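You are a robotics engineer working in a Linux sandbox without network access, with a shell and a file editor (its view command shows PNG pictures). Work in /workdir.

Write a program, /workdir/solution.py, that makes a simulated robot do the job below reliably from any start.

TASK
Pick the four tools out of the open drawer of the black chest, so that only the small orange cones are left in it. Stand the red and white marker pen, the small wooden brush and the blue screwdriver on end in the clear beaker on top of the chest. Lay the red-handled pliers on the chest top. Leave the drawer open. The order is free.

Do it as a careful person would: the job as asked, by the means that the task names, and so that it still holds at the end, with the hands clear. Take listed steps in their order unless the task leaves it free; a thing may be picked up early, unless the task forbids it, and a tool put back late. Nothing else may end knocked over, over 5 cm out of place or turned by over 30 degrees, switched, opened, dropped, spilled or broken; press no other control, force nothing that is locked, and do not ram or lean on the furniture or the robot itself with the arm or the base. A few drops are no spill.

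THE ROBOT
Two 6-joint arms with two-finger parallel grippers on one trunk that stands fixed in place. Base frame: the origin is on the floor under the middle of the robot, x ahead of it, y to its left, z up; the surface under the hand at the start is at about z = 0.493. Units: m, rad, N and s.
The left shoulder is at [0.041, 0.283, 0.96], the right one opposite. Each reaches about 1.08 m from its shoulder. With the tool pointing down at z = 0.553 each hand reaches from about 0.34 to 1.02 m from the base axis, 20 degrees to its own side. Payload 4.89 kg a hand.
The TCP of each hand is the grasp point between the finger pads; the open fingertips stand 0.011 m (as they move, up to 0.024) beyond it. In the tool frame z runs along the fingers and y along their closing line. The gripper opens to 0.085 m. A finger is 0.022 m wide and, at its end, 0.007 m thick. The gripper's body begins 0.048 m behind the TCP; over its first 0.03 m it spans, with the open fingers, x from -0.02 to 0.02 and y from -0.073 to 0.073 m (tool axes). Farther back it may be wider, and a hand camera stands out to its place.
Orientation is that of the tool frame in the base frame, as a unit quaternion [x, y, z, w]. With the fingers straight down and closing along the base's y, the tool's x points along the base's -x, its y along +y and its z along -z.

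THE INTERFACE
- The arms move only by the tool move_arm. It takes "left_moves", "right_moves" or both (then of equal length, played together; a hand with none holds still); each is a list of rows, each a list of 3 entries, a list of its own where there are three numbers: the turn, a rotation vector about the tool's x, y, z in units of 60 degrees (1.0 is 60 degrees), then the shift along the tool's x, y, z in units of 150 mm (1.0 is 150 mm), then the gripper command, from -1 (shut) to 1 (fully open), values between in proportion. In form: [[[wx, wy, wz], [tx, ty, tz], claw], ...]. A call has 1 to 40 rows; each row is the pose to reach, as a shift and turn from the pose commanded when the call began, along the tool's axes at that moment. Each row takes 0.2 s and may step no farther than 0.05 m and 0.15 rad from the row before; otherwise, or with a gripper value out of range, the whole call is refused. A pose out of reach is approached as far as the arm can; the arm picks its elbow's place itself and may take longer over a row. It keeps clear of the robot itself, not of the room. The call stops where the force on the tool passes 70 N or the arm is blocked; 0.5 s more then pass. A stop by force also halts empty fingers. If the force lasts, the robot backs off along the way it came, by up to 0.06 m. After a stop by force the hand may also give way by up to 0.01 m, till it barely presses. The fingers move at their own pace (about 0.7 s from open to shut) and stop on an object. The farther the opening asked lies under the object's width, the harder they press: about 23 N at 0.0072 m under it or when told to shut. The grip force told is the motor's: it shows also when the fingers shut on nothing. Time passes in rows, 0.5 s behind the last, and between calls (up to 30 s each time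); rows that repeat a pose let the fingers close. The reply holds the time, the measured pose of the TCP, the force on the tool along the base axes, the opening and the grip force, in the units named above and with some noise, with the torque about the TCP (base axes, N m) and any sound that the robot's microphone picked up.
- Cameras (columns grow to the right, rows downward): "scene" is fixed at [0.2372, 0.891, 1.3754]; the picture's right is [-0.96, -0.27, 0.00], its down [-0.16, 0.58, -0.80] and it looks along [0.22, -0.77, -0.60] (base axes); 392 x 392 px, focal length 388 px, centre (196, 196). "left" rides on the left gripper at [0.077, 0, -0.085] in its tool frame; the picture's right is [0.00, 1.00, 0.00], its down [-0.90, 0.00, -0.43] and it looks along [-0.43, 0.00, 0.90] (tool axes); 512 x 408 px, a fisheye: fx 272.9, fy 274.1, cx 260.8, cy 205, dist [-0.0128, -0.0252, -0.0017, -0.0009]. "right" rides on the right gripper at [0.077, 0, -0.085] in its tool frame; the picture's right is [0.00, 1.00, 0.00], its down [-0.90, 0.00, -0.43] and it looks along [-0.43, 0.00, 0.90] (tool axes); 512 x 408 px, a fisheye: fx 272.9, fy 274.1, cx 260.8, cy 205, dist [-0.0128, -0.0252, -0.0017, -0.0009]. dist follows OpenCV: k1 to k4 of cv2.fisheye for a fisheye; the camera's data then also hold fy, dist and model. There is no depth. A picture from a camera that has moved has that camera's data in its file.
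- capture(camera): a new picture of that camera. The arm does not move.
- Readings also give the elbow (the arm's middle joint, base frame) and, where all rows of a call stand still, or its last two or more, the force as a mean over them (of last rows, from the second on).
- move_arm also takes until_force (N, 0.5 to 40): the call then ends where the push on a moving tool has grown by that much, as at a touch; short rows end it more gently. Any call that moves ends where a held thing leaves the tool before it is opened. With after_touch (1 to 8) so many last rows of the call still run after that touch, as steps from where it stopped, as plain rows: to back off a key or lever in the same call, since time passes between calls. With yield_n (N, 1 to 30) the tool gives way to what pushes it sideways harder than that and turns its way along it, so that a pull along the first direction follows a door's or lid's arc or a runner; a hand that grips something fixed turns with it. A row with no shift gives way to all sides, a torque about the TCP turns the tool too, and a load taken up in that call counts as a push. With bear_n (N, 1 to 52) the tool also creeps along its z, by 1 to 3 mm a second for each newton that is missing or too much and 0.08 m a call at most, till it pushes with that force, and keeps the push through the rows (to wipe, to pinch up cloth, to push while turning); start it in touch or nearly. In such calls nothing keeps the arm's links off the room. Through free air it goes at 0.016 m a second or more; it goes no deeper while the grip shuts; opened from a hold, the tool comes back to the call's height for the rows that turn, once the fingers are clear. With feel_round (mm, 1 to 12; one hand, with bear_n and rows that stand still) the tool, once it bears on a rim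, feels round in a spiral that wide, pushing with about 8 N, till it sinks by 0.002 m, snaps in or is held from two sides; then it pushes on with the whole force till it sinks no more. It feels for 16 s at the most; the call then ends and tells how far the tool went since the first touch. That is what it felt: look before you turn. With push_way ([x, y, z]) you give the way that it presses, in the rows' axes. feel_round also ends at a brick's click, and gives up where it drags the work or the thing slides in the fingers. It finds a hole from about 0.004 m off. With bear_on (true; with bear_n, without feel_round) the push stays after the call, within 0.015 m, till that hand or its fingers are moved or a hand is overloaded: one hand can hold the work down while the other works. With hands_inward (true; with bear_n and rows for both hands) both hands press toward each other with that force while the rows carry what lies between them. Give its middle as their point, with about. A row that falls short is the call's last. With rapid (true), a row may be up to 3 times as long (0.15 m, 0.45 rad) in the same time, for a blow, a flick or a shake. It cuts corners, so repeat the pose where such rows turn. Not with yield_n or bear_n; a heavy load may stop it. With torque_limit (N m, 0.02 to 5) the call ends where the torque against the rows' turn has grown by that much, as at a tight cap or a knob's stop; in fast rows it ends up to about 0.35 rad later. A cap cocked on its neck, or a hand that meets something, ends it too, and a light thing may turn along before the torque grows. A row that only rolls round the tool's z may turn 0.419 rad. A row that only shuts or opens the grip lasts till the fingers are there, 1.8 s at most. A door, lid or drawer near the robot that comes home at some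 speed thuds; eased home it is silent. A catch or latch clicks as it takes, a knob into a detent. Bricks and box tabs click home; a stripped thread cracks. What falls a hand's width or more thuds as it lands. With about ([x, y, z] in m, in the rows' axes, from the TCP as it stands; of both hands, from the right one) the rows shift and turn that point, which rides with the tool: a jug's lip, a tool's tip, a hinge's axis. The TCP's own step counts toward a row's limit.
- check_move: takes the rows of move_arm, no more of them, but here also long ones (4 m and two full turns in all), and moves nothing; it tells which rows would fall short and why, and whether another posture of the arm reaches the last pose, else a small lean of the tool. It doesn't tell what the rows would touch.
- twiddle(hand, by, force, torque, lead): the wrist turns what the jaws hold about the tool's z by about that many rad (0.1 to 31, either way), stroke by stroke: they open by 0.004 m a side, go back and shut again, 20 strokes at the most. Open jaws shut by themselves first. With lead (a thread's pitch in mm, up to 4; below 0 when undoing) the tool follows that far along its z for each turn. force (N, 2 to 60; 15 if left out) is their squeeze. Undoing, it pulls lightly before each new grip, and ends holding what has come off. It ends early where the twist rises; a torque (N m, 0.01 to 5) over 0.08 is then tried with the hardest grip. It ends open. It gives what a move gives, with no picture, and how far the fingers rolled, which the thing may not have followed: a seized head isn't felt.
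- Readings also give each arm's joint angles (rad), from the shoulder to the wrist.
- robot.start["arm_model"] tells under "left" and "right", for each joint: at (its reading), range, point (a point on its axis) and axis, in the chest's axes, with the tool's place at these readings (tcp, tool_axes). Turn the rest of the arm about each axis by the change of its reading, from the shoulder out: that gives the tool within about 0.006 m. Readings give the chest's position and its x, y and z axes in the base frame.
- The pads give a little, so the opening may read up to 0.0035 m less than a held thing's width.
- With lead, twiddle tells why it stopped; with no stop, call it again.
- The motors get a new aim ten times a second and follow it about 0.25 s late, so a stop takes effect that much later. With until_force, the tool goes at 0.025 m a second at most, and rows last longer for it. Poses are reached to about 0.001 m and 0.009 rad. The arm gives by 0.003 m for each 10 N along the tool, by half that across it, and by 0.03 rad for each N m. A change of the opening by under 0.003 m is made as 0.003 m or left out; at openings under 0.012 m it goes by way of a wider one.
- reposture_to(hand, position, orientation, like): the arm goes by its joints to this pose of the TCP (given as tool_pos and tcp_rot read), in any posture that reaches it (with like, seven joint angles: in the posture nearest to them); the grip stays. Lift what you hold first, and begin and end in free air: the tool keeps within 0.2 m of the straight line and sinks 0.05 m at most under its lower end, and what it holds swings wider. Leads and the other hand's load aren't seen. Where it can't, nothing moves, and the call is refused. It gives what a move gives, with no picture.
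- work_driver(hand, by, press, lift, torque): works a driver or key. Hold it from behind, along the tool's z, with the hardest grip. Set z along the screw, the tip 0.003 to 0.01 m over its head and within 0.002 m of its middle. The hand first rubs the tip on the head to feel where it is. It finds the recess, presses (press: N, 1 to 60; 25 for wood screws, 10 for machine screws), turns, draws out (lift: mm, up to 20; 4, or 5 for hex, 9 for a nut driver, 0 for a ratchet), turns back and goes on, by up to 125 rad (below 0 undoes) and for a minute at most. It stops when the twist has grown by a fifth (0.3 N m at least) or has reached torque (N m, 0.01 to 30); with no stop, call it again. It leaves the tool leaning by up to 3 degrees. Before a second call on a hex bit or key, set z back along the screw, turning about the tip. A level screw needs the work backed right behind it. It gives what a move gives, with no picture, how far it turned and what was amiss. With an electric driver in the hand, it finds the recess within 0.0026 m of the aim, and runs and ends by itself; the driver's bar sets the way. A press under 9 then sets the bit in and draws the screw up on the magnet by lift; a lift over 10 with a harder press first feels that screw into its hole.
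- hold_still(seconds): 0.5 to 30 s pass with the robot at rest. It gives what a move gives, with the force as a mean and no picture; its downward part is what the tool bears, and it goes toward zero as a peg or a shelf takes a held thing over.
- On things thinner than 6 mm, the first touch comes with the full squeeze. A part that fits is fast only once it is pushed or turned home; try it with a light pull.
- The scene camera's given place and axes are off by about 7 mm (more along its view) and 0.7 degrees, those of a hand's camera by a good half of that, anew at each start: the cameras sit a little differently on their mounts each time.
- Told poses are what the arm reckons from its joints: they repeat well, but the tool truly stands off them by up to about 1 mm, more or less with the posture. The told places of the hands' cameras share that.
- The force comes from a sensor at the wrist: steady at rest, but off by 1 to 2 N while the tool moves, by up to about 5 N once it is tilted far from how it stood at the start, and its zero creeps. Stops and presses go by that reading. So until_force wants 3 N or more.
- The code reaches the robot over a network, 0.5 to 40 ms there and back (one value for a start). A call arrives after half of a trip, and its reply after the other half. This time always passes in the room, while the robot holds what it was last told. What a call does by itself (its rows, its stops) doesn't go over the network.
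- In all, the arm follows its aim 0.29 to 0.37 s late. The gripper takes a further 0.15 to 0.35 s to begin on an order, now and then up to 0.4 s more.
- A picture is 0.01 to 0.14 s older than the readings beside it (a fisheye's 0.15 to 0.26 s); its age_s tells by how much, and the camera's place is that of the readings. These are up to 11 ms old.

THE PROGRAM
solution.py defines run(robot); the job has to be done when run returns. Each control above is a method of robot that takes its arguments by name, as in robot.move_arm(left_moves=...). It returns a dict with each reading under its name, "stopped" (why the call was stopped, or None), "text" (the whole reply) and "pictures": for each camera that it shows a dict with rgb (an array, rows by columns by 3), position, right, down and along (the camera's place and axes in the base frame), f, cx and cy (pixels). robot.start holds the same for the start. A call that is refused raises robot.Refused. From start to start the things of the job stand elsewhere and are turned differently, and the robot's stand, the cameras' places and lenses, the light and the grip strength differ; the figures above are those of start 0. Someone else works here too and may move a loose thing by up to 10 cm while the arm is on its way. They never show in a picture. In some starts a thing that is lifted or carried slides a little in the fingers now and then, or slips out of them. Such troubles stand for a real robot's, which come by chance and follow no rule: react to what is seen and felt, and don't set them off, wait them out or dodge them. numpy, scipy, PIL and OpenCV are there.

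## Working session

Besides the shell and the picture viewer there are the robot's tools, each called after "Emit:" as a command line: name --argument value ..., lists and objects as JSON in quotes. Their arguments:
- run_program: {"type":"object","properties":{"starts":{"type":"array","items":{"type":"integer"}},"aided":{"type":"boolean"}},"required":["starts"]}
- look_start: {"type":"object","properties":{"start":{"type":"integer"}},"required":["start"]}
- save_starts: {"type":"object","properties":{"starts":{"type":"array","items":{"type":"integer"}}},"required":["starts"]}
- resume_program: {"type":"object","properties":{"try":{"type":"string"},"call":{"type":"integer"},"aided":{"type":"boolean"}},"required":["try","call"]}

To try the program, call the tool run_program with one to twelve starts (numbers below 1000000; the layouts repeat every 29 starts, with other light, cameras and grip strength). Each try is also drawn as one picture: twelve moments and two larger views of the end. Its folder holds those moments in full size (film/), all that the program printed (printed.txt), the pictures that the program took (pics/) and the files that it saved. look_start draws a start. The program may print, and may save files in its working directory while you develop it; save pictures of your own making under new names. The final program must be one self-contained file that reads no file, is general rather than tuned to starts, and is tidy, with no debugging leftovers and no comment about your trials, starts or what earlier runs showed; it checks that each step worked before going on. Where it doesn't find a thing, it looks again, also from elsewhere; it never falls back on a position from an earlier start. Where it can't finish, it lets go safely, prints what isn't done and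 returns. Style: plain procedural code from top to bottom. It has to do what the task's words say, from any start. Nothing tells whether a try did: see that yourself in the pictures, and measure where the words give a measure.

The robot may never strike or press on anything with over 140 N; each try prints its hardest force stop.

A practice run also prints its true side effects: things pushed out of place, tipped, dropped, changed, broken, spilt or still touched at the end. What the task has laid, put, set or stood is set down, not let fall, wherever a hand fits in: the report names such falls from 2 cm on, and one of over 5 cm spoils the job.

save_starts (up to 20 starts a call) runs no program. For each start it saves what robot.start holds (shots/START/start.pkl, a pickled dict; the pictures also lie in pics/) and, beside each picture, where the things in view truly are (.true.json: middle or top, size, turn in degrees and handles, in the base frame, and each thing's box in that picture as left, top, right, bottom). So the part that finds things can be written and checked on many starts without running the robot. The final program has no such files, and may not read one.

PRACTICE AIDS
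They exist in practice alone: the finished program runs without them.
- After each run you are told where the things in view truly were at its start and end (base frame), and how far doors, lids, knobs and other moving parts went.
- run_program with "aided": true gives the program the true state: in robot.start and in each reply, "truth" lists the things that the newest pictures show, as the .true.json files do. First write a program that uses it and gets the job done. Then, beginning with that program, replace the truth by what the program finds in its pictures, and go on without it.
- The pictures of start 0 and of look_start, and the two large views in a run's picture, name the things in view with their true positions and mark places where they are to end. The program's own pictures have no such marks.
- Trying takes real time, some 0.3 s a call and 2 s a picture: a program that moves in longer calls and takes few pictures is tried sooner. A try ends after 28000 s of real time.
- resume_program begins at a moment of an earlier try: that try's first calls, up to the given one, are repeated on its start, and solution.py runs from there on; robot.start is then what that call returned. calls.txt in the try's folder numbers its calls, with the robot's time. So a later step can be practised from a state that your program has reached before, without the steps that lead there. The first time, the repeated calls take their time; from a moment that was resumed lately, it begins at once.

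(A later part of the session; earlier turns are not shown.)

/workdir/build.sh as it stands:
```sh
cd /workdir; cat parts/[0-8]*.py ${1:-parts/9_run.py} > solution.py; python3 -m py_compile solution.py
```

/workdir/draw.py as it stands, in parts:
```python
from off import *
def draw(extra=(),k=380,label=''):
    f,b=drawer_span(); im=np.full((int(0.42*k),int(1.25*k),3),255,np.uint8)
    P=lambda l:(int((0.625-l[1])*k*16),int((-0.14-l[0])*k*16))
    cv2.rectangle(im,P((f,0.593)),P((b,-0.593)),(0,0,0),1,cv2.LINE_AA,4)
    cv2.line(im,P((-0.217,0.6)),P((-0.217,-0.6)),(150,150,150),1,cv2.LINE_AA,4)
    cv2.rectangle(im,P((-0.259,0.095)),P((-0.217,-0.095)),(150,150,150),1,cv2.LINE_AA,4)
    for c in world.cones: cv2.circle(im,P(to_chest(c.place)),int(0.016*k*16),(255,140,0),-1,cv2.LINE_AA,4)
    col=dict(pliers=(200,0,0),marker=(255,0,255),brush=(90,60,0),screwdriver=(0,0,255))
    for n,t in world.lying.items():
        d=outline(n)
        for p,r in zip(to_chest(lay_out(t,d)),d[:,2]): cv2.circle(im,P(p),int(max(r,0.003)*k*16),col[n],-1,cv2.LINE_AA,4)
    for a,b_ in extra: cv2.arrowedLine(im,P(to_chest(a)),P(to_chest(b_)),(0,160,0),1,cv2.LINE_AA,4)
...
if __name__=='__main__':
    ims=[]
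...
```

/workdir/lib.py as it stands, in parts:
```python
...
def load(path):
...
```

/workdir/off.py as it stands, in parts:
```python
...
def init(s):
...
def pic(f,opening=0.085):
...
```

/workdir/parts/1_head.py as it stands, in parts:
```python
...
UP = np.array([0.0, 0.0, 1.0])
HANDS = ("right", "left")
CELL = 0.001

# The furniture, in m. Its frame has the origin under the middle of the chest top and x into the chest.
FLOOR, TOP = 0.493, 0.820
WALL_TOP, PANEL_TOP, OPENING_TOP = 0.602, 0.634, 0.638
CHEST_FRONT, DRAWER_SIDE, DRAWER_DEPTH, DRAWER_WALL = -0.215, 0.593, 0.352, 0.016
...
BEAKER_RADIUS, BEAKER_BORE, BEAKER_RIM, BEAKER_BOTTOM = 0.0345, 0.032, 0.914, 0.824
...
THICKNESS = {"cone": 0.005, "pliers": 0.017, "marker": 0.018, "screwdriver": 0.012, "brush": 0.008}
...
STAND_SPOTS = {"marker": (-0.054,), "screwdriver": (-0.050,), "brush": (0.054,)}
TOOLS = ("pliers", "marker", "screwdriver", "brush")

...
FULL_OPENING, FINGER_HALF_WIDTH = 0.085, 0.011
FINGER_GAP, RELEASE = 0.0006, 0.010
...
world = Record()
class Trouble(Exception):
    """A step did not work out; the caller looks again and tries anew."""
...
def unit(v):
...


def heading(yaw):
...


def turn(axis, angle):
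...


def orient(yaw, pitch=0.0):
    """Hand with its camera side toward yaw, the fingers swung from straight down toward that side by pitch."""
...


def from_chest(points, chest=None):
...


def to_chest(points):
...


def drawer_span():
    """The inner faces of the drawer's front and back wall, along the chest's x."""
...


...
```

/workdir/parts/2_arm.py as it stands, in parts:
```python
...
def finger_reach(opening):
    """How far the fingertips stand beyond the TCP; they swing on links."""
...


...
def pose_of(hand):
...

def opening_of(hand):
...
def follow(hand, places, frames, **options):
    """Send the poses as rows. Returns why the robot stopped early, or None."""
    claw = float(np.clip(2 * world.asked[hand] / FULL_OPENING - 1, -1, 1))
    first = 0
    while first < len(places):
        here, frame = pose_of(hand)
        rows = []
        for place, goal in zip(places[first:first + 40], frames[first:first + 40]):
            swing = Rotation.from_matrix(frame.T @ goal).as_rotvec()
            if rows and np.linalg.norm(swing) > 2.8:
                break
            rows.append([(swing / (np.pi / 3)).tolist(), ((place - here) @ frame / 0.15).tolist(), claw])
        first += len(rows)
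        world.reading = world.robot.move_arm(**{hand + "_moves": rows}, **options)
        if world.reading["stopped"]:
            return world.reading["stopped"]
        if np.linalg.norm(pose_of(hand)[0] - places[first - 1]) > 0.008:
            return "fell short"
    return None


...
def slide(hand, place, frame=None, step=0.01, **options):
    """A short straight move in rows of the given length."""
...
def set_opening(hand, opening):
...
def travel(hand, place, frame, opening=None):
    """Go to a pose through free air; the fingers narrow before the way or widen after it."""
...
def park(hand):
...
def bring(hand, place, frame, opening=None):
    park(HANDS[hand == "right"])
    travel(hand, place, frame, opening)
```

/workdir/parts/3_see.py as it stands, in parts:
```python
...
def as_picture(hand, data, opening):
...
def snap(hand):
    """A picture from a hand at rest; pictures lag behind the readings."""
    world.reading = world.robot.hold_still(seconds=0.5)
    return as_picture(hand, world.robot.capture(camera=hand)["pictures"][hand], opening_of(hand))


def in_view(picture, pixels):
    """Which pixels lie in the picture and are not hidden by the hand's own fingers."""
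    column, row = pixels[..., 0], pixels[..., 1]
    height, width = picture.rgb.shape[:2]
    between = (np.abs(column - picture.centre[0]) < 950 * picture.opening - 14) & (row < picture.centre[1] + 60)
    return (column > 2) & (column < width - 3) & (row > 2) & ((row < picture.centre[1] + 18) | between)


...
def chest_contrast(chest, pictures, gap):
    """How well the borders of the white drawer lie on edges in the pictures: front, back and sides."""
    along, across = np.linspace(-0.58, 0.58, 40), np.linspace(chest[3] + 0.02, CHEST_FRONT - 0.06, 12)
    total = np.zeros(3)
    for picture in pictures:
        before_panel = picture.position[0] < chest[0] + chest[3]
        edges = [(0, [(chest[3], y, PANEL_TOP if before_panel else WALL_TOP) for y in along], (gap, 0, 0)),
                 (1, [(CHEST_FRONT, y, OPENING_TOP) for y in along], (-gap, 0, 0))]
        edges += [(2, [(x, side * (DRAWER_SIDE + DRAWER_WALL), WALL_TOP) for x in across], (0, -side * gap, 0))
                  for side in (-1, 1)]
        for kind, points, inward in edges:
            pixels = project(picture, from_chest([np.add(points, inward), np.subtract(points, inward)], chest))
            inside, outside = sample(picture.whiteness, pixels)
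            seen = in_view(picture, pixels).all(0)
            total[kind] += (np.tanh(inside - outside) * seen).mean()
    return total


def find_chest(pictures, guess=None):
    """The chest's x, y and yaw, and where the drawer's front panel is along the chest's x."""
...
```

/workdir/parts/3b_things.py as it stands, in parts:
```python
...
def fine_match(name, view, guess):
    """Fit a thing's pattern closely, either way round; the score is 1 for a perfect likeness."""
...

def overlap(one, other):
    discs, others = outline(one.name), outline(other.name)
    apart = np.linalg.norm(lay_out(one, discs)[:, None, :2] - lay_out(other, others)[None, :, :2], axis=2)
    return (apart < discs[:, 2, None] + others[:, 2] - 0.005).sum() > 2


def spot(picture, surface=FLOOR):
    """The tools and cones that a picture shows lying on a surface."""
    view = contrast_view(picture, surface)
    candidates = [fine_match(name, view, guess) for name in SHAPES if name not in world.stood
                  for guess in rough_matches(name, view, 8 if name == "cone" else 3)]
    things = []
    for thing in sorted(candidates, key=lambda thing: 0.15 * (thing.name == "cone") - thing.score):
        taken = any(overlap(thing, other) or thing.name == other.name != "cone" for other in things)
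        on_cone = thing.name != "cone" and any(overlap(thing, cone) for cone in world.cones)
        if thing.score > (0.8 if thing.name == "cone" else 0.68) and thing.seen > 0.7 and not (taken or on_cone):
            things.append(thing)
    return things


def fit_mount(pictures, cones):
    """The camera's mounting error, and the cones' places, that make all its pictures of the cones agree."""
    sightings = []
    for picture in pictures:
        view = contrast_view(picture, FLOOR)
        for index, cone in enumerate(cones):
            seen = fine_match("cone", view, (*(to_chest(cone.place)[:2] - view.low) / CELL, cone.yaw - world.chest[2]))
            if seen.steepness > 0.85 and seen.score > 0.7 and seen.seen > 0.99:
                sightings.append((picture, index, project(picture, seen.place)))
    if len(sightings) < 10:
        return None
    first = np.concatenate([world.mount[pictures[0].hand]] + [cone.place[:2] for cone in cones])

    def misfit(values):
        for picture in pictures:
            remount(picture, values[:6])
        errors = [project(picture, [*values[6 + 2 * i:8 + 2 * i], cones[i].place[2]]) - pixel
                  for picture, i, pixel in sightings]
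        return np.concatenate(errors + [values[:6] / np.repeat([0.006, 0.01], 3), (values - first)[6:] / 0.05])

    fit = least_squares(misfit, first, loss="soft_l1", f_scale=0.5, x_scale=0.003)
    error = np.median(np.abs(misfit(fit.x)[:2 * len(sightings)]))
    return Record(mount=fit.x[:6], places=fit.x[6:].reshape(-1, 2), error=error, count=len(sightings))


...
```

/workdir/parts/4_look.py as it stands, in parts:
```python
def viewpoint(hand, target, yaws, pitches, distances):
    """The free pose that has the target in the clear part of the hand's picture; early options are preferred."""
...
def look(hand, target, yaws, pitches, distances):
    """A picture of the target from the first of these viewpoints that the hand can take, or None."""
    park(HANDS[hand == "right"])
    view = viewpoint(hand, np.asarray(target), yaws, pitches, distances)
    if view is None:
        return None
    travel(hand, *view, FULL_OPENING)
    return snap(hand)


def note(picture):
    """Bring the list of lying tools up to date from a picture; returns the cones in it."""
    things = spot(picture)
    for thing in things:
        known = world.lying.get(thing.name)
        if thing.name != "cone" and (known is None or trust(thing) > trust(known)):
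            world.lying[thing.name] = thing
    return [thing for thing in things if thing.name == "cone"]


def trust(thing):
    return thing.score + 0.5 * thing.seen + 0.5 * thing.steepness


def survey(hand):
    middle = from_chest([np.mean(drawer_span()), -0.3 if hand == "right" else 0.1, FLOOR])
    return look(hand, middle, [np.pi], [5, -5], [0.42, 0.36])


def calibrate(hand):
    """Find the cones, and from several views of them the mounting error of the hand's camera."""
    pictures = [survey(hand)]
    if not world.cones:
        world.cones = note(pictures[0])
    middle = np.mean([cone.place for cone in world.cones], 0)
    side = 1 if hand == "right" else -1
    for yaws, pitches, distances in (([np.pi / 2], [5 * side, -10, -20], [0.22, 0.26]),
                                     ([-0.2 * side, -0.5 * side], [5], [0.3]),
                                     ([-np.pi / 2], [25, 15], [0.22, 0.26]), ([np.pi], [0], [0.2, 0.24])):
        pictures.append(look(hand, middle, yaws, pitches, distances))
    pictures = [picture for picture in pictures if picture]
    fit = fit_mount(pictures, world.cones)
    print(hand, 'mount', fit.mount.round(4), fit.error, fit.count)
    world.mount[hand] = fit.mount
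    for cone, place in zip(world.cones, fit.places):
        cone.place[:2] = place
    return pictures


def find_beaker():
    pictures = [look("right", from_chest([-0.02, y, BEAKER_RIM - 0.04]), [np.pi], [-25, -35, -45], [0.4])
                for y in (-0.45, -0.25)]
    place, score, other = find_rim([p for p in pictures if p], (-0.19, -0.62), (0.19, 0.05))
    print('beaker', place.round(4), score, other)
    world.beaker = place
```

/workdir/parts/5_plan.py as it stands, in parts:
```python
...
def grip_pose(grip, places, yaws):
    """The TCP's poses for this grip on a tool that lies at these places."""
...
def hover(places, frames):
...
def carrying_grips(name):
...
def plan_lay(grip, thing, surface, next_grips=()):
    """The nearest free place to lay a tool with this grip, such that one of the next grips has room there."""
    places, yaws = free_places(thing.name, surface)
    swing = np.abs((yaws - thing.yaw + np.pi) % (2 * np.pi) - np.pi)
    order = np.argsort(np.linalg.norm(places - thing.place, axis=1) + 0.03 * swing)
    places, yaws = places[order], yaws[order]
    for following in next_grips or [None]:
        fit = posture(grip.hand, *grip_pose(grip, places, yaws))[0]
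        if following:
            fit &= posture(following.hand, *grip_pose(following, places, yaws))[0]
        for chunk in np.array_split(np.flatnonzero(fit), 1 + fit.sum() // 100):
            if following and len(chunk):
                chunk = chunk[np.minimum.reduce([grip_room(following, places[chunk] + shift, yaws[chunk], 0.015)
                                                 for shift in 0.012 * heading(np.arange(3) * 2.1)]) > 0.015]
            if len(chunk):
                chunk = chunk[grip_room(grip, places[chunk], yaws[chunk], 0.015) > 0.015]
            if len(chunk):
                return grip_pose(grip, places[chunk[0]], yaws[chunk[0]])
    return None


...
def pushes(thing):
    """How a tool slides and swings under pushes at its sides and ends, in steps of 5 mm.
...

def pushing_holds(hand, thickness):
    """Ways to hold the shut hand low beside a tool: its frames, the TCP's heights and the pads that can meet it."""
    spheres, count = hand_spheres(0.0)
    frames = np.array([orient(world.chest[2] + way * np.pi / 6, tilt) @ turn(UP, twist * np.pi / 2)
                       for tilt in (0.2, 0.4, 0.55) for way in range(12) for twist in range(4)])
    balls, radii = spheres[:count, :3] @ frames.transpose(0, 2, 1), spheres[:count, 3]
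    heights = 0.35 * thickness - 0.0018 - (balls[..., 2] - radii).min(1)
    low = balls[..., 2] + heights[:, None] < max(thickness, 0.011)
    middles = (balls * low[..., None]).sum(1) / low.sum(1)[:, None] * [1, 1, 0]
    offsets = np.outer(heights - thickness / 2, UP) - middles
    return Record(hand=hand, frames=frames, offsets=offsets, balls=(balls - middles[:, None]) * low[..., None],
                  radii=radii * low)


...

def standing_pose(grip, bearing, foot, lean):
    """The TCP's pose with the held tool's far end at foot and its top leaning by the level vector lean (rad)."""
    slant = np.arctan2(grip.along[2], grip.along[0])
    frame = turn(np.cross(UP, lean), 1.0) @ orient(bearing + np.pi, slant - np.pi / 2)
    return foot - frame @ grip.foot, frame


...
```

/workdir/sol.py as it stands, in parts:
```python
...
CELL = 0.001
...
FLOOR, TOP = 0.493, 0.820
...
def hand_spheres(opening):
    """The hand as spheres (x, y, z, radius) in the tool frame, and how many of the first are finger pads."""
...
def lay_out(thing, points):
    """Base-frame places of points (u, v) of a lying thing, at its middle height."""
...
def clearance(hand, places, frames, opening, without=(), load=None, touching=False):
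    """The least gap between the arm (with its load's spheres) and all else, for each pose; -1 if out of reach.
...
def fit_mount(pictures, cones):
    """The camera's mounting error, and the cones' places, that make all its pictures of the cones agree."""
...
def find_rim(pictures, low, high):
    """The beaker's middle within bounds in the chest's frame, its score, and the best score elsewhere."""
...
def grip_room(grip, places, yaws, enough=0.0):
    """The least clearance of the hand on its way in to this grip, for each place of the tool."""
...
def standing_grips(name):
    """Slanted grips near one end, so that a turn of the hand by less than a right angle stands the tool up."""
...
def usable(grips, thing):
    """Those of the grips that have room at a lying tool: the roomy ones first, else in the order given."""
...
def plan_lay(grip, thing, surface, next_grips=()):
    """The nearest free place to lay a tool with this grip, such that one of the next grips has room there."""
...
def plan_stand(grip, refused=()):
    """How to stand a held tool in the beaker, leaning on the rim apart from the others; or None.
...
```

View /workdir/v/m.png

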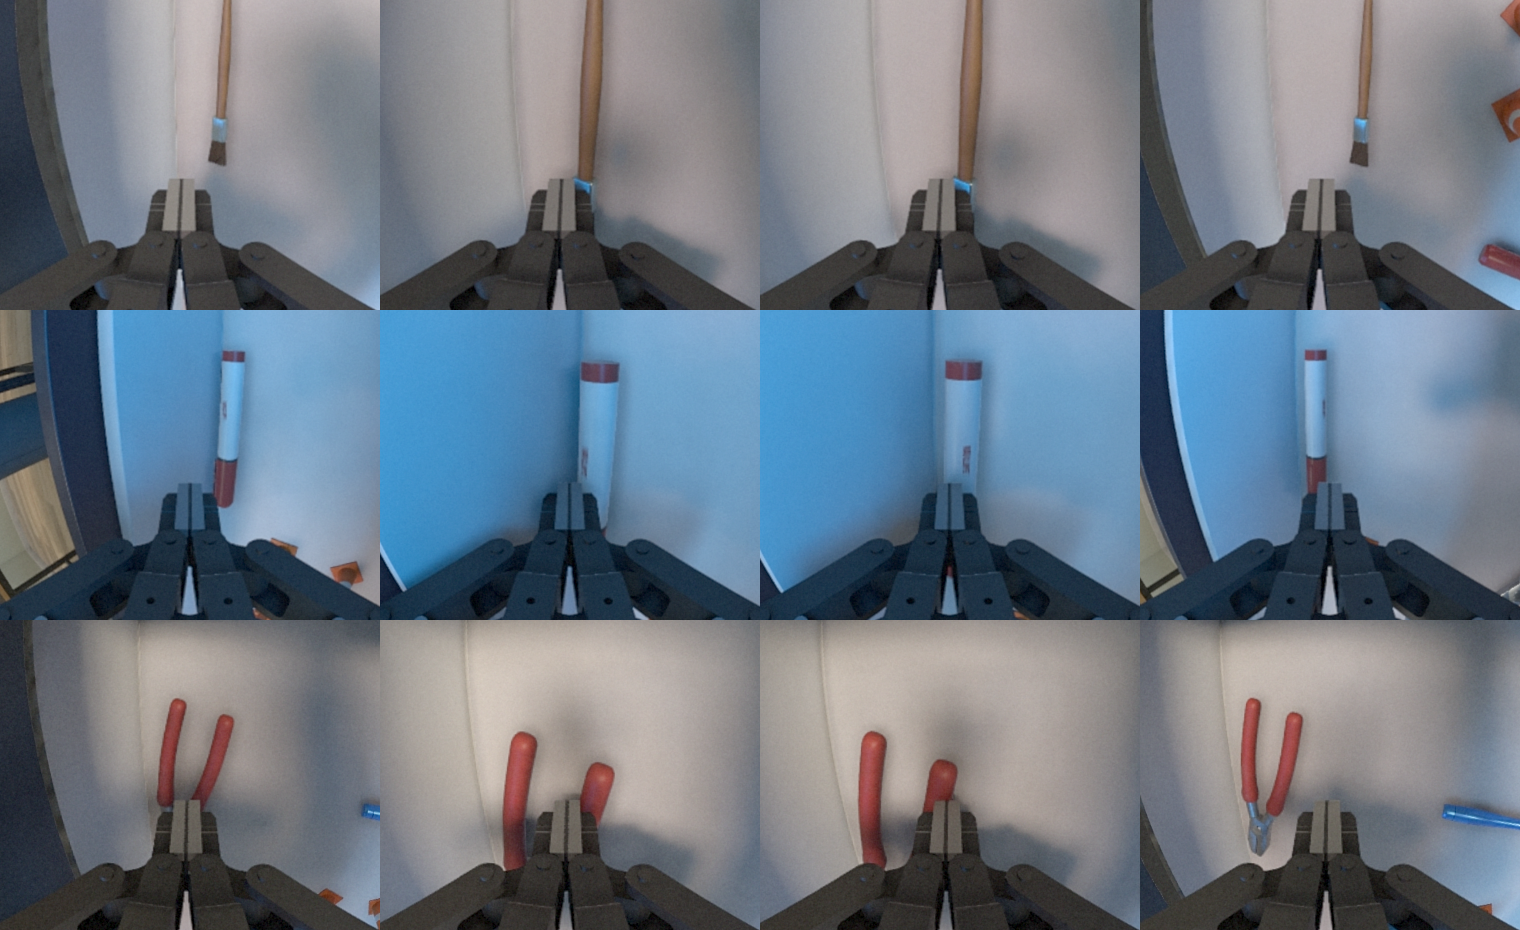

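```bash
cd /workdir && python3 - <<'EOF'
p='parts/5_plan.py'; s=open(p).read()
old=s[s.index('def pushing_holds('):s.index('def standing_pose(')]
new='''def pushing_holds(hand, height, top):
    """Ways to hold the shut hand with its lowest edge at a height over the surface.

    For each: the frame, the TCP's offset from a point on the surface, and the pads under top as seen from there."""
    spheres, count = hand_spheres(0.0)
    frames = np.array([orient(world.chest[2] + way * np.pi / 6, tilt) @ turn(UP, twist * np.pi / 2)
                       for tilt in (0.2, 0.4, 0.55, 0.68) for way in range(12) for twist in range(4)])
    balls, radii = spheres[:count, :3] @ frames.transpose(0, 2, 1), spheres[:count, 3]
    heights = height - (balls[..., 2] - radii).min(1)
    low = balls[..., 2] + heights[:, None] < top
    middles = (balls * low[..., None]).sum(1) / low.sum(1)[:, None] * [1, 1, 0]
    return Record(hand=hand, frames=frames, offsets=np.outer(heights, UP) - middles,
                  balls=(balls - middles[:, None]) * low[..., None], radii=radii * low)


def fit_push(both_holds, thing, contacts, ways=None):
    """The roomiest way to lead the shut fingers along the contacts, beside the tool or (without ways) on it."""
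    fits = []
    for holds in both_holds:
        paths = contacts * [1, 1, 0] + thing.surface * UP + holds.offsets[:, None]
        rise = hover(0 * UP, holds.frames)
        if ways is not None:
            reach = (np.einsum("hbk,sk->hsb", holds.balls, ways) + holds.radii[:, None]).max(2)
            paths -= (reach + 0.004 * (np.arange(len(ways)) == 0))[..., None] * ways
        checks = [(paths[:, step] + share * rise, (thing.name,), 0.0)
                  for step, share in ((0, 0), (0, 1), (0, 0.5), (-1, 0), (-1, 1), (len(contacts) // 2, 0))]
        if ways is not None:
            checks += [(paths[:, 0] + share * rise, (), 0.004) for share in (0.0, 0.15)]
        gaps = np.full(len(paths), 0.008)
        for places, without, grace in checks:
            left = gaps > 0.002
            if left.any():
                gaps[left] = np.minimum(gaps[left], grace + clearance(holds.hand, places[left], holds.frames[left], 0.0,
                                                                      without, touching=True))
        fits += [Record(hand=holds.hand, places=paths[i], frame=holds.frames[i], gap=gaps[i], pressing=ways is None)
                 for i in np.flatnonzero(gaps > 0.002)]
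    return max(fits, key=lambda fit: fit.gap - 0.01 * fit.frame[2, 2], default=None)


def plan_push(thing):
    """The push with shut fingers that best brings a tool out to where it can be gripped; or None."""
    name, thickness = thing.name, THICKNESS[thing.name]
    lane = np.mean(drawer_span())
    places, yaws, contacts, ways, harmless = pushes(thing)
    index, last = np.nonzero(harmless & np.isin(np.arange(15), (0, 4, 7, 10, 14)))
    grips = [grip for grip in carrying_grips(name) if grip.opening > grip.width + 0.02 and abs(grip.pitch) < 0.6]
    room = np.max([clearance(grip.hand, *grip_pose(grip, places[index, last], yaws[index, last]), grip.opening,
                             (name,), touching=True) for grip in grips], 0)
    sideways = np.abs(ways[index, 0] @ heading(thing.yaw + np.pi / 2))
    worth = np.minimum(room, 0.024) + 0.012 * sideways - 0.2 * np.abs(to_chest(places[index, last])[:, 0] - lane)
    holds = [pushing_holds(hand, 0.35 * thickness - 0.0018, max(thickness, 0.011)) for hand in HANDS]
    for option in np.argsort(0.0001 * last - worth):
        if last[option] and (name not in DRAW_SPOTS or room[option] > 0.008 and sideways[option] > 0.5):
            steps = index[option], slice(last[option] + 1)
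            plan = fit_push(holds, thing, contacts[steps], ways[steps])
            if plan:
                plan.place, plan.yaw, plan.after = places[steps][-1], yaws[steps][-1], room[option]
                return plan
    way = heading(world.chest[2]) * np.sign(lane - to_chest(thing.place)[0])
    holds = [pushing_holds(hand, thickness, thickness + 0.0045) for hand in HANDS]
    for spot in DRAW_SPOTS.get(name, ()):
        plan = fit_push(holds, thing, lay_out(thing, (spot, 0.0)) + np.outer(np.linspace(-0.003, 0.032, 8), way))
        if plan:
            plan.place, plan.yaw, plan.after = thing.place + (0.012 if name=='marker' else 0.035) * way, thing.yaw, -1
            return plan
    return None


'''
s=s.replace(old,new)
open(p,'w').write(s)
p='parts/1_head.py'; s=open(p).read()
s=s.replace('TOOLS = (','DRAW_SPOTS = {"marker": (0.0, -0.03), "screwdriver": (0.02, -0.045), "brush": (0.034, -0.015)}\nTOOLS = (')
open(p,'w').write(s)
s=open('t6.py').read().replace('range(3)','range(4)'); open('t6.py','w').write(s)
EOF
python3 t6.py
```

```text
5 pl:r tilt32 n8 after23 gap4 10s
6 pl:l tilt32 n15 after26 gap2 10s br:r tilt39 n15 after32 gap4 3s
7 pl:l tilt32 n15 after35 gap5 9s
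8 marker:NONE
9 ma:l tilt23 n15 after38 gap7 4s
11 br:l tilt32 n15 after36 gap3 2s
14 pl:r tilt23 n8 after25 gap8 7s
15 br:r tilt32 n15 after28 gap4 2s
16 pl:r tilt39 n11 after24 gap2 6s
17 pl:r tilt32 n8 after26 gap7 7s
19 pl:r tilt32 n8 after33 gap6 7s
20 pl:r tilt39 n15 after35 gap6 5s
23 pl:r tilt23 n8 after24 gap8 5s ma:l tilt11 n15 after38 gap8 5s
24 pl:r tilt32 n15 after28 gap6 4s
25 br:l tilt23 n15 after38 gap4 2s
27 ma:r tilt23 n15 after37 gap6 4s
```

View /workdir/v/m.png

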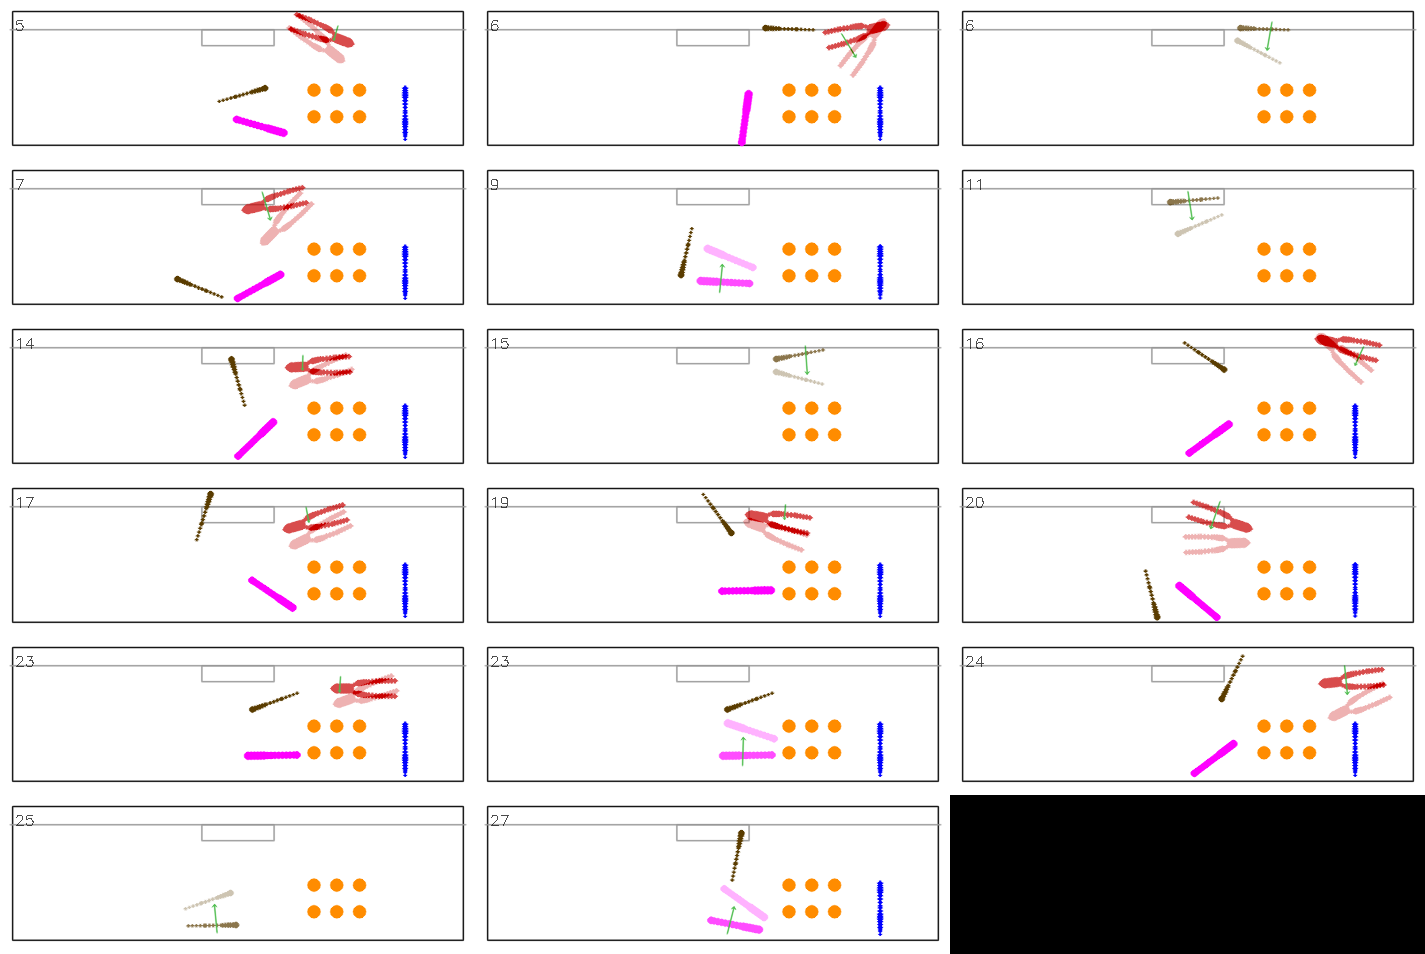

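```bash
cd /workdir && python3 - <<'EOF'
p='parts/5_plan.py'; s=open(p).read()
s=s.replace('''    for spot in DRAW_SPOTS.get(name, ()):
        plan = fit_push(holds, thing, lay_out(thing, (spot, 0.0)) + np.outer(np.linspace(-0.003, 0.032, 8), way))''','''    for begin, spot in itertools.product((-0.003, 0.0, 0.002, 0.004), DRAW_SPOTS.get(name, ())):
        plan = fit_push(holds, thing, lay_out(thing, (spot, 0.0)) + np.outer(np.linspace(begin, 0.035, 8), way))''')
open(p,'w').write(s)
p='parts/3_see.py'; s=open(p).read()
s=s.replace("950 * picture.opening - 14) & (row < picture.centre[1] + 60)","1000 * picture.opening - 7) & (row < picture.centre[1] + 105)").replace("picture.centre[1] + 18)","picture.centre[1] + 22)")
open(p,'w').write(s)
p='parts/3b_things.py'; s=open(p).read()
s=s.replace('''    things = []
    for thing in sorted(''','''    candidates += [fine_match(thing.name, view, cell_of(view, thing)) for thing in expected]
    things = []
    for thing in sorted(''')
s=s.replace("def spot(picture, surface=FLOOR):","def spot(picture, surface=FLOOR, expected=()):")
s=s.replace('''def overlap(one, other):''','''def cell_of(view, thing):
    return (*(to_chest(thing.place)[:2] - view.low) / CELL, thing.yaw - world.chest[2])


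def overlap(one, other):''')
s=s.replace('''(*(to_chest(cone.place)[:2] - view.low) / CELL, cone.yaw - world.chest[2]))''','cell_of(view, cone))')
open(p,'w').write(s)
p='parts/2_arm.py'; s=open(p).read()
s=s.replace('''        if world.reading["stopped"]:
            return''','''        log('   ', hand, len(rows), options, 't', round(world.reading['time']), np.round(pose_of(hand)[0], 4), np.round(world.reading[hand + '_ft_force'], 1), round(opening_of(hand), 4), str(world.reading['stopped'])[:200 if 'changed by as much' not in str(world.reading['stopped']) else 18])
        if world.reading["stopped"]:
            return''')
open(p,'w').write(s)
p='parts/3_see.py'; s=open(p).read()
s=s.replace('''    return as_picture(hand, world.robot.capture''','''    log('    snap', hand)
    return as_picture(hand, world.robot.capture''')
open(p,'w').write(s)
EOF
cat > parts/1z_log.py <<'EOF'
def log(*words):
    with open("log.txt", "a") as file:
        print(*words, file=file)


EOF
python3 t6.py 8
python3 - <<'EOF'
import os,sys; os.chdir('/workdir'); sys.path.insert(0,'.')
from off import *
import pickle
M=pickle.load(open('mounts.pkl','rb'))
for s in [0,3,6,8,16,24]:
    init(s); world.mount=M[s]; c0=world.chest.copy()
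    P0=[pic(f'runs/005_start{s}/pics/000_{h}.png') for h in HANDS]
    fs=[f for f in sorted(glob.glob(f'runs/005_start{s}/pics/*.png')) if '000_' not in f]
    P=[pic(fs[3]),pic(fs[8])]
    print(s,[((find_chest(Q,c0+0.003)[0]-c0)*1000).round(1) for Q in (P0,P,P0+P)], P0[0].position[0]-c0[0]-c0[3], P[0].position[0]-c0[0]-c0[3])
EOF
```

```text
8 ma:r tilt39 n8 after-1000 gap3 14s ma:r tilt39 n8 after-1000 gap7 10s ma:r tilt23 n8 after-1000 gap8 10s ma:r tilt23 n15 after38 gap7 6s
0 [array([ 4.4,  2.2, -1.5, -1.5]), array([-0.4,  5.2,  0.8,  7.7]), array([ 4.3,  2.6, -2.6, -1.4])] 0.11762914084910803 0.17722366259006855
3 [array([ 4.1, -2.7, -2.4, -3.8]), array([-0.1,  2.8,  7.3,  5.7]), array([ 4.4, -3. , -3.6, -3.6])] -0.0899402043355122 0.18146299706251778
6 [array([ 4.3,  2.7,  0. , -3.5]), array([0.9, 5.3, 6.7, 4.8]), array([ 3.9,  2.8,  0.2, -3.1])] -0.08767319283118791 0.1826455093725865
8 [array([ 5.3, -2.5, -6.3, -3.9]), array([1.5, 4.3, 0.9, 3.7]), array([ 5.3, -0.9, -6.2, -3.8])] -0.08758289063744285 0.17558677343021756
16 [array([ 3.4,  0. , -1.8, -3. ]), array([-0.4,  4.3,  4.3,  4.2]), array([ 3.6,  0.9, -1.9, -3.1])] -0.09698025970923985 0.17623936998413714
24 [array([ 3.1, -2.4, -4. , -1.8]), array([ 0.1,  2.2, -1.8,  4.4]), array([ 2.4, -0.9, -3.6, -1. ])] -0.14299123582507012 0.18083222761773043
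```

```bash
cd /workdir && python3 - <<'EOF'
p='parts/3_see.py'; s=open(p).read()
s=s.replace("(1, [(CHEST_FRONT, y, OPENING_TOP)","(1, [(CHEST_FRONT + GLARE, y, OPENING_TOP)")
open(p,'w').write(s)
p='parts/1_head.py'; s=open(p).read()
s=s.replace("CELL = 0.001\n","CELL = 0.001\nGLARE = 0.004  # by so much the white drawer looks wider than it is from the start pose\n")
open(p,'w').write(s)
p='parts/4_look.py'; s=open(p).read()
s=s[:s.index('def note(picture):')]+'''def trust(thing):
    return thing.score + 0.5 * thing.seen + 0.5 * thing.steepness


def note(picture, expected=()):
    """Bring the list of lying tools up to date from a picture of the drawer; returns the cones in it."""
    things = spot(picture, FLOOR, expected)
    log('    see', *[f'{t.name}:{t.score:.2f}/{t.margin:.2f}/{t.seen:.2f}/{t.steepness:.2f}@{t.place[:2].round(4)},{np.degrees(t.yaw) % 360:.0f}' for t in things if t.name != 'cone'], sum(t.name == 'cone' for t in things))
    for thing in things:
        known = world.lying.get(thing.name)
        if thing.name != "cone" and (known is None or trust(thing) > trust(known)):
            world.lying[thing.name] = thing
    return [thing for thing in things if thing.name == "cone"]


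def survey(hand):
    middle = from_chest([np.mean(drawer_span()), -0.3 if hand == "right" else 0.1, FLOOR])
    return look(hand, middle, [np.pi], [5, -5], [0.42, 0.36])


def calibrate(hand):
    """Find the cones, and from several views of them the mounting error of the hand's camera."""
    pictures = [survey(hand)]
    if not world.cones:
        world.cones = note(pictures[0])
    middle = np.mean([cone.place for cone in world.cones], 0)
    side = 1 if hand == "right" else -1
    for yaws, pitches, distances in (([np.pi / 2], [5 * side, -10, -20], [0.22, 0.26]),
                                     ([-0.2 * side, -0.5 * side], [5], [0.3]),
                                     ([-np.pi / 2], [25, 15], [0.22, 0.26]), ([np.pi], [0], [0.2, 0.24])):
        pictures.append(look(hand, middle, yaws, pitches, distances))
    pictures = [picture for picture in pictures if picture]
    fit = fit_mount(pictures, world.cones)
    log(hand, 'mount', fit.mount.round(4), fit.error, fit.count, len(world.cones))
    world.mount[hand] = fit.mount
    for cone, place in zip(world.cones, fit.places):
        cone.place[:2] = place
    return pictures


def search_drawer(name, near=None):
    """Look for a tool, first where it is thought to be, then along the whole drawer from high and from close."""
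    world.lying.pop(name, None)
    lane = np.mean(drawer_span())
    views = [] if near is None else [(near, 0.25)]
    views += [(from_chest([lane, y, FLOOR]), 0.4) for y in (-0.3, 0.1)]
    views += [(from_chest([lane + x, y, FLOOR]), 0.25) for y in (-0.45, -0.2, 0.05, 0.3, 0.48) for x in (-0.08, 0.08)]
    for target, distance in views:
        hand = min(HANDS, key=lambda h: abs(target[1] - world.base[h][1]) - 0.3 * (h == world.active))
        picture = look(hand, target, [np.pi, np.pi - 0.4, np.pi + 0.4], [0, -10, 10, -20, 20], [distance, distance + 0.06])
        if picture:
            note(picture)
        if name in world.lying:
            return True
    return False


def find_beaker():
    pictures = [look("right", from_chest([-0.02, y, BEAKER_RIM - 0.04]), [np.pi], [-25, -35, -45], [0.4])
                for y in (-0.45, -0.25)]
    place, score, other = find_rim([p for p in pictures if p], (-0.19, -0.62), (0.19, 0.05))
    log('beaker', place.round(4), score, other)
    world.beaker = place


'''
s=s.replace('''    park(HANDS[hand == "right"])
    view = viewpoint(hand, np.asarray(target), yaws, pitches, distances)
    if view is None:
        return None
    travel(hand, *view, FULL_OPENING)''','''    view = viewpoint(hand, np.asarray(target), yaws, pitches, distances)
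    if view is None:
        return None
    bring(hand, *view, FULL_OPENING)''')
open(p,'w').write(s)
p='parts/2_arm.py'; s=open(p).read()
s=s.replace('''    park(HANDS[hand == "right"])
    travel(hand, place, frame, opening)''','''    park(HANDS[hand == "right"])
    world.active = hand
    travel(hand, place, frame, opening)''')
open(p,'w').write(s)
EOF
cat > parts/6_act.py <<'EOF'
# ---------------------------------------------------------------- handling

def touch_down(hand, place, frame, beyond=0.005):
    """Lower the hand to a pose until it touches. Returns how far above the pose that was, or None."""
    stopped = slide(hand, place + 0.005 * UP, frame, 0.004, until_force=4) \
        or slide(hand, place - beyond * UP, frame, 0.0008, until_force=3)
    return pose_of(hand)[0][2] - place[2] if stopped else None


def back_off(hand):
    place, frame = pose_of(hand)
    slide(hand, hover(place, frame), step=0.012)


def sight(hand, name):
    """Look at a tool from close by and note where it lies now. Returns how far that is from where it was."""
    before = world.lying.pop(name)
    note(snap(hand), [before])
    if name not in world.lying:
        raise Trouble(f"the {name} is not where it was")
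    ends = [(-0.06, 0.0), (0.06, 0.0)]
    return np.linalg.norm(lay_out(world.lying[name], ends) - lay_out(before, ends), axis=1).max()


def push(name, plan):
    hand, thing = plan.hand, world.lying[name]
    log('push', name, hand, plan.pressing, plan.after, plan.gap, 'to', plan.place.round(4), np.degrees(plan.yaw) % 360)
    bring(hand, hover(plan.places[0], plan.frame), plan.frame, 0.0)
    snap(hand)
    frames = [plan.frame] * len(plan.places)
    if plan.pressing:
        early = touch_down(hand, plan.places[0], plan.frame, 0.006)
        if early is not None and early < 0.005:
            places = np.linspace(plan.places[0], plan.places[-1], 18) + early * UP
            follow(hand, places, [plan.frame] * 18, bear_n=4, push_way=(-UP @ plan.frame).tolist())
    else:
        slide(hand, plan.places[0], plan.frame, 0.003, until_force=4)
        early = pose_of(hand)[0][2] - plan.places[0][2]
        snap(hand)
        if early < THICKNESS[name] / 2:
            follow(hand, plan.places[1:] + max(early, 0) * UP, frames[1:], until_force=12)
            slide(hand, pose_of(hand)[0] + 0.003 * unit(plan.places[-2] - plan.places[-1]))
    back_off(hand)
    search_drawer(name, (thing.place + plan.place) / 2)


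def pick(grip):
    hand, name = grip.hand, grip.name
    log('pick', name, hand, np.degrees(grip.pitch).round(), grip.spot, grip.facing, grip.opening)
    thing = world.lying[name]
    place, frame = grip_pose(grip, thing.place, thing.yaw)
    bring(hand, hover(place, frame), frame, grip.opening)
    moved = sight(hand, name)
    thing = world.lying[name]
    if moved > 0.015 or grip_room(grip, thing.place, thing.yaw)[0] < 0.001:
        raise Trouble(f"the {name} lies otherwise than planned")
    place, frame = grip_pose(grip, thing.place, thing.yaw)
    slide(hand, hover(place, frame), frame)
    sink = FINGER_GAP - (finger_reach(grip.width) - finger_reach(grip.opening)) * frame[2, 2]
    early = touch_down(hand, place - sink * UP, frame)
    log('  early', early)
    if early is None or abs(early) > 0.0035:
        back_off(hand)
        del world.lying[name]
        raise Trouble(f"the fingers did not meet the surface beside the {name}")
    slide(hand, place + early * UP, frame, 0.004)
    set_opening(hand, 0.0)
    del world.lying[name]
    if not 0.5 * grip.width < opening_of(hand) < grip.width + 0.008:
        set_opening(hand, grip.opening)
        back_off(hand)
        raise Trouble(f"the fingers missed the {name}")
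    world.held[hand] = grip
    grip.gap = opening_of(hand)
    slide(hand, place + 0.012 * UP, frame, 0.004)
    slide(hand, hover(place, frame), frame)
    check_hold(grip)
    snap(hand)


def check_hold(grip):
    if opening_of(grip.hand) < 0.4 * grip.gap:
        raise Trouble(f"the {grip.name} slipped out of the fingers")


def lay(grip, place, frame, surface):
    hand, name = grip.hand, grip.name
    travel(hand, hover(place, frame), frame)
    snap(hand)
    early = touch_down(hand, place, frame)
    log('  lay', early)
    check_hold(grip)
    set_opening(hand, grip.opening)
    del world.held[hand]
    along = grip.facing * frame @ grip.along
    world.lying[name] = Record(name=name, place=place + frame @ grip.middle, yaw=np.arctan2(along[1], along[0]),
                               surface=surface, score=0, seen=0, steepness=0)
    back_off(hand)
    snap(hand)


def sight_beaker(hand, reach):
    """Find the beaker in a new picture, near where it was. Returns how far it is from there."""
    middle = to_chest(world.beaker)[:2]
    place, score, other = find_rim([snap(hand)], middle - reach, middle + reach)
    log('  rim', place.round(4), round(score, 2), round(other, 2))
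    moved = np.linalg.norm(place - world.beaker)
    if score > 0.25:
        world.beaker = place
    return moved


def stand(grip):
    hand, name = grip.hand, grip.name
    plan = plan_stand(grip)
    travel(hand, *plan.poses[0])
    sight_beaker(hand, 0.12)
    plan = plan_stand(grip)
    travel(hand, *plan.poses[1])
    sight_beaker(hand, 0.03)
    plan = plan_stand(grip)
    log('  plan', np.degrees([plan.bearing, plan.side, plan.side - plan.bearing]).round(), plan.near)
    slide(hand, *plan.poses[1])
    check_hold(grip)
    slide(hand, *plan.poses[2], 0.003, until_force=3)
    early = touch_down(hand, *plan.poses[3], 0.015)
    log('  stand', early)
    snap(hand)
    set_opening(hand, grip.width + RELEASE)
    del world.held[hand]
    world.stood[name] = plan.side
    place, frame = pose_of(hand)
    slide(hand, place - 0.05 * frame[:, 2], step=0.005)
    slide(hand, place - 0.10 * frame[:, 2])
    snap(hand)


def advance(name):
    """Take the next step with a tool: deliver it if it can be gripped for that, else bring it to lie better."""
    if name not in world.lying and not search_drawer(name):
        raise Trouble(f"the {name} is not to be seen")
    thing = world.lying[name]
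    finals = [] if name == "pliers" else [grip for grip in standing_grips(name) if plan_stand(grip)]
    for grip in usable(finals, thing):
        pick(grip)
        stand(grip)
        world.done.append(name)
        return
    for grip in usable(carrying_grips(name), thing):
        surface = TOP if name == "pliers" else FLOOR
        goal = plan_lay(grip, thing, surface, finals)
        if goal:
            pick(grip)
            lay(grip, *goal, surface)
            if name == "pliers":
                world.done.append(name)
            return
    plan = plan_push(thing)
    if plan is None:
        raise Trouble(f"no way to get at the {name}")
    push(name, plan)


EOF
cat > parts/9_run.py <<'EOF'
def setup(robot):
    world.robot, world.reading, world.active = robot, robot.start, None
    world.base = {h: np.add(robot.start["arm_model"][h]["point"][0], robot.start["chest position"]) for h in HANDS}
    world.mount = {hand: np.zeros(6) for hand in HANDS}
    world.asked = {hand: FULL_OPENING for hand in HANDS}
    world.cones, world.lying, world.held, world.stood, world.done, world.beaker = [], {}, {}, {}, [], None


def first_pictures():
    return [as_picture(hand, world.robot.start["pictures"][hand], FULL_OPENING) for hand in HANDS]


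def run(robot):
    setup(robot)
    world.chest, _ = find_chest(first_pictures())
    find_beaker()
    right, left = calibrate("right"), calibrate("left")
    world.chest, _ = find_chest(first_pictures(), world.chest)
    log(world.chest)
    world.lying = {}
    note(right[0])
    note(left[0])
    for name in TOOLS:
        for _ in range(8):
            try:
                if name not in world.done:
                    advance(name)
            except Trouble as trouble:
                print(trouble)
                log('TROUBLE', trouble)
                for hand, grip in list(world.held.items()):
                    snap(hand)
                    if opening_of(hand) < 0.4 * grip.gap:
                        del world.held[hand]
                if world.held or 'not to be seen' in str(trouble):
                    return
    park("right")
    park("left")
EOF
./build.sh
```

```text
(no output)
```

Emit:
run_program --starts '[34,35,37,45]'

```text
start 34: the program ran to its end; ended at 413 s after 153 calls; force stops 0; side effects: driver is still touched; picture: runs/009_start34/film.png
truly, at the start (base frame, m): precision screwdriver middle [0.618, -0.235, 0.5], turned -90.0 degrees; lab beaker middle [0.985, 0.04, 0.867], turned 76.0 degrees; dusting brush middle [0.667, 0.193, 0.498], turned -74.0 degrees; marker pen middle [0.584, 0.146, 0.502], turned -106.0 degrees; pliers middle [0.822, -0.016, 0.501], turned -111.0 degrees; black chest top top [1.055, 0.205, 0.82], turned -90.0 degrees
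truly, at the end (base frame, m): precision screwdriver middle [0.881, -0.003, 1.043], turned -64.0 degrees; lab beaker middle [0.985, 0.04, 0.867], turned 76.0 degrees; dusting brush middle [0.667, 0.193, 0.498], turned -74.0 degrees; marker pen middle [1.002, 0.047, 0.891], turned -169.0 degrees; pliers middle [0.929, -0.198, 0.828], turned -135.0 degrees; black chest top top [1.055, 0.205, 0.82], turned -90.0 degrees; screwdriver swivel top middle [0.881, -0.003, 1.104], turned to 0.0 degrees (shut 0.0, open 360.0); size triple-zero cross bit middle [0.881, -0.003, 0.983], turned -64.0 degrees
truly, parts that move: top black chest drawer slides from 0 (shut) to 343 (open) mm: 0 at the start, 0 to 0 on the way, 0 at the end; second black chest drawer slides from 0 (shut) to 343 (open) mm: 340 at the start, 340 to 340 on the way, 340 at the end; screwdriver swivel top turns from 0 (shut) to 360 (open) degrees: 0 at the start, 0 to 0 on the way, 0 at the end; third black chest drawer slides from 0 (shut) to 343 (open) mm: 0 at the start, 0 to 0 on the way, 0 at the end
no free way for the right hand

start 35: the program ran to its end; ended at 340 s after 130 calls; force stops 0; side effects: none; picture: runs/009_start35/film.png
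truly, at the start (base frame, m): precision screwdriver middle [0.618, -0.185, 0.5], turned -90.0 degrees; lab beaker middle [0.984, 0.069, 0.867], turned 117.0 degrees; dusting brush middle [0.84, 0.055, 0.498], turned 88.0 degrees; marker pen middle [0.606, 0.17, 0.502], turned -8.0 degrees; pliers middle [0.823, -0.127, 0.501], turned -76.0 degrees; black chest top top [1.055, 0.255, 0.82], turned -90.0 degrees
truly, at the end (base frame, m): precision screwdriver middle [0.615, -0.185, 0.5], turned -90.0 degrees; lab beaker middle [0.984, 0.069, 0.867], turned 117.0 degrees; dusting brush middle [0.837, 0.055, 0.498], turned 88.0 degrees; marker pen middle [0.603, 0.17, 0.502], turned -8.0 degrees; pliers middle [0.789, -0.144, 0.501], turned -34.0 degrees; black chest top top [1.055, 0.255, 0.82], turned -90.0 degrees
truly, parts that move: top black chest drawer slides from 0 (shut) to 343 (open) mm: 0 at the start, 0 to 0 on the way, 0 at the end; second black chest drawer slides from 0 (shut) to 343 (open) mm: 340 at the start, 340 to 343 on the way, 343 at the end; screwdriver swivel top turns from 0 (shut) to 360 (open) degrees: 0 at the start, 0 to 0 on the way, -0 at the end; third black chest drawer slides from 0 (shut) to 343 (open) mm: 0 at the start, 0 to 0 on the way, 0 at the end
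the pliers is not to be seen

start 37: the program ran to its end; ended at 777 s after 259 calls; force stops 0; side effects: driver is still touched; picture: runs/009_start37/film.png
truly, at the start (base frame, m): precision screwdriver middle [0.618, -0.235, 0.5], turned -90.0 degrees; lab beaker middle [0.884, -0.3, 0.867], turned 20.0 degrees; dusting brush middle [0.608, 0.285, 0.498], turned 154.0 degrees; marker pen middle [0.545, 0.113, 0.502], turned -91.0 degrees; pliers middle [0.774, 0.071, 0.501], turned -114.0 degrees; black chest top top [1.055, 0.205, 0.82], turned -90.0 degrees
truly, at the end (base frame, m): precision screwdriver middle [0.8, -0.241, 1.043], turned -127.0 degrees; lab beaker middle [0.884, -0.3, 0.867], turned 20.0 degrees; dusting brush middle [0.608, 0.285, 0.498], turned 154.0 degrees; marker pen middle [0.898, -0.291, 0.891], turned -142.0 degrees; pliers middle [0.929, 0.013, 0.828], turned -136.0 degrees; black chest top top [1.055, 0.205, 0.82], turned -90.0 degrees; screwdriver swivel top middle [0.8, -0.24, 1.104], turned to -0.0 degrees (shut 0.0, open 360.0); size triple-zero cross bit middle [0.8, -0.241, 0.982], turned -127.0 degrees
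truly, parts that move: top black chest drawer slides from 0 (shut) to 343 (open) mm: 0 at the start, 0 to 0 on the way, 0 at the end; second black chest drawer slides from 0 (shut) to 343 (open) mm: 340 at the start, 340 to 340 on the way, 340 at the end; screwdriver swivel top turns from 0 (shut) to 360 (open) degrees: 0 at the start, 0 to 0 on the way, -0 at the end; third black chest drawer slides from 0 (shut) to 343 (open) mm: 0 at the start, 0 to 0 on the way, 0 at the end
the fingers did not meet the surface beside the pliers
the right hand stopped on its way: stopped in row 7 (right hand): the held thing left the tool; the commanded pose is now the measured one
the screwdriver slipped out of the fingers
no free way for the right hand

start 45: the program ran to its end; ended at 316 s after 125 calls; force stops 0; side effects: none; picture: runs/009_start45/film.png
truly, at the start (base frame, m): precision screwdriver middle [0.618, -0.135, 0.5], turned -90.0 degrees; lab beaker middle [0.941, -0.065, 0.867], turned 18.0 degrees; dusting brush middle [0.815, 0.261, 0.498], turned -124.0 degrees; marker pen middle [0.599, 0.249, 0.502], turned -54.0 degrees; pliers middle [0.851, -0.116, 0.501], turned 77.0 degrees; black chest top top [1.055, 0.305, 0.82], turned -90.0 degrees
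truly, at the end (base frame, m): precision screwdriver middle [0.615, -0.135, 0.5], turned -90.0 degrees; lab beaker middle [0.941, -0.065, 0.867], turned 18.0 degrees; dusting brush middle [0.812, 0.261, 0.498], turned -124.0 degrees; marker pen middle [0.596, 0.249, 0.502], turned -54.0 degrees; pliers middle [0.841, -0.125, 0.501], turned 70.0 degrees; black chest top top [1.055, 0.305, 0.82], turned -90.0 degrees
truly, parts that move: top black chest drawer slides from 0 (shut) to 343 (open) mm: 0 at the start, 0 to 0 on the way, 0 at the end; second black chest drawer slides from 0 (shut) to 343 (open) mm: 340 at the start, 340 to 343 on the way, 343 at the end; screwdriver swivel top turns from 0 (shut) to 360 (open) degrees: 0 at the start, 0 to 0 on the way, 0 at the end; third black chest drawer slides from 0 (shut) to 343 (open) mm: 0 at the start, 0 to 0 on the way, 0 at the end
the pliers is not to be seen
```

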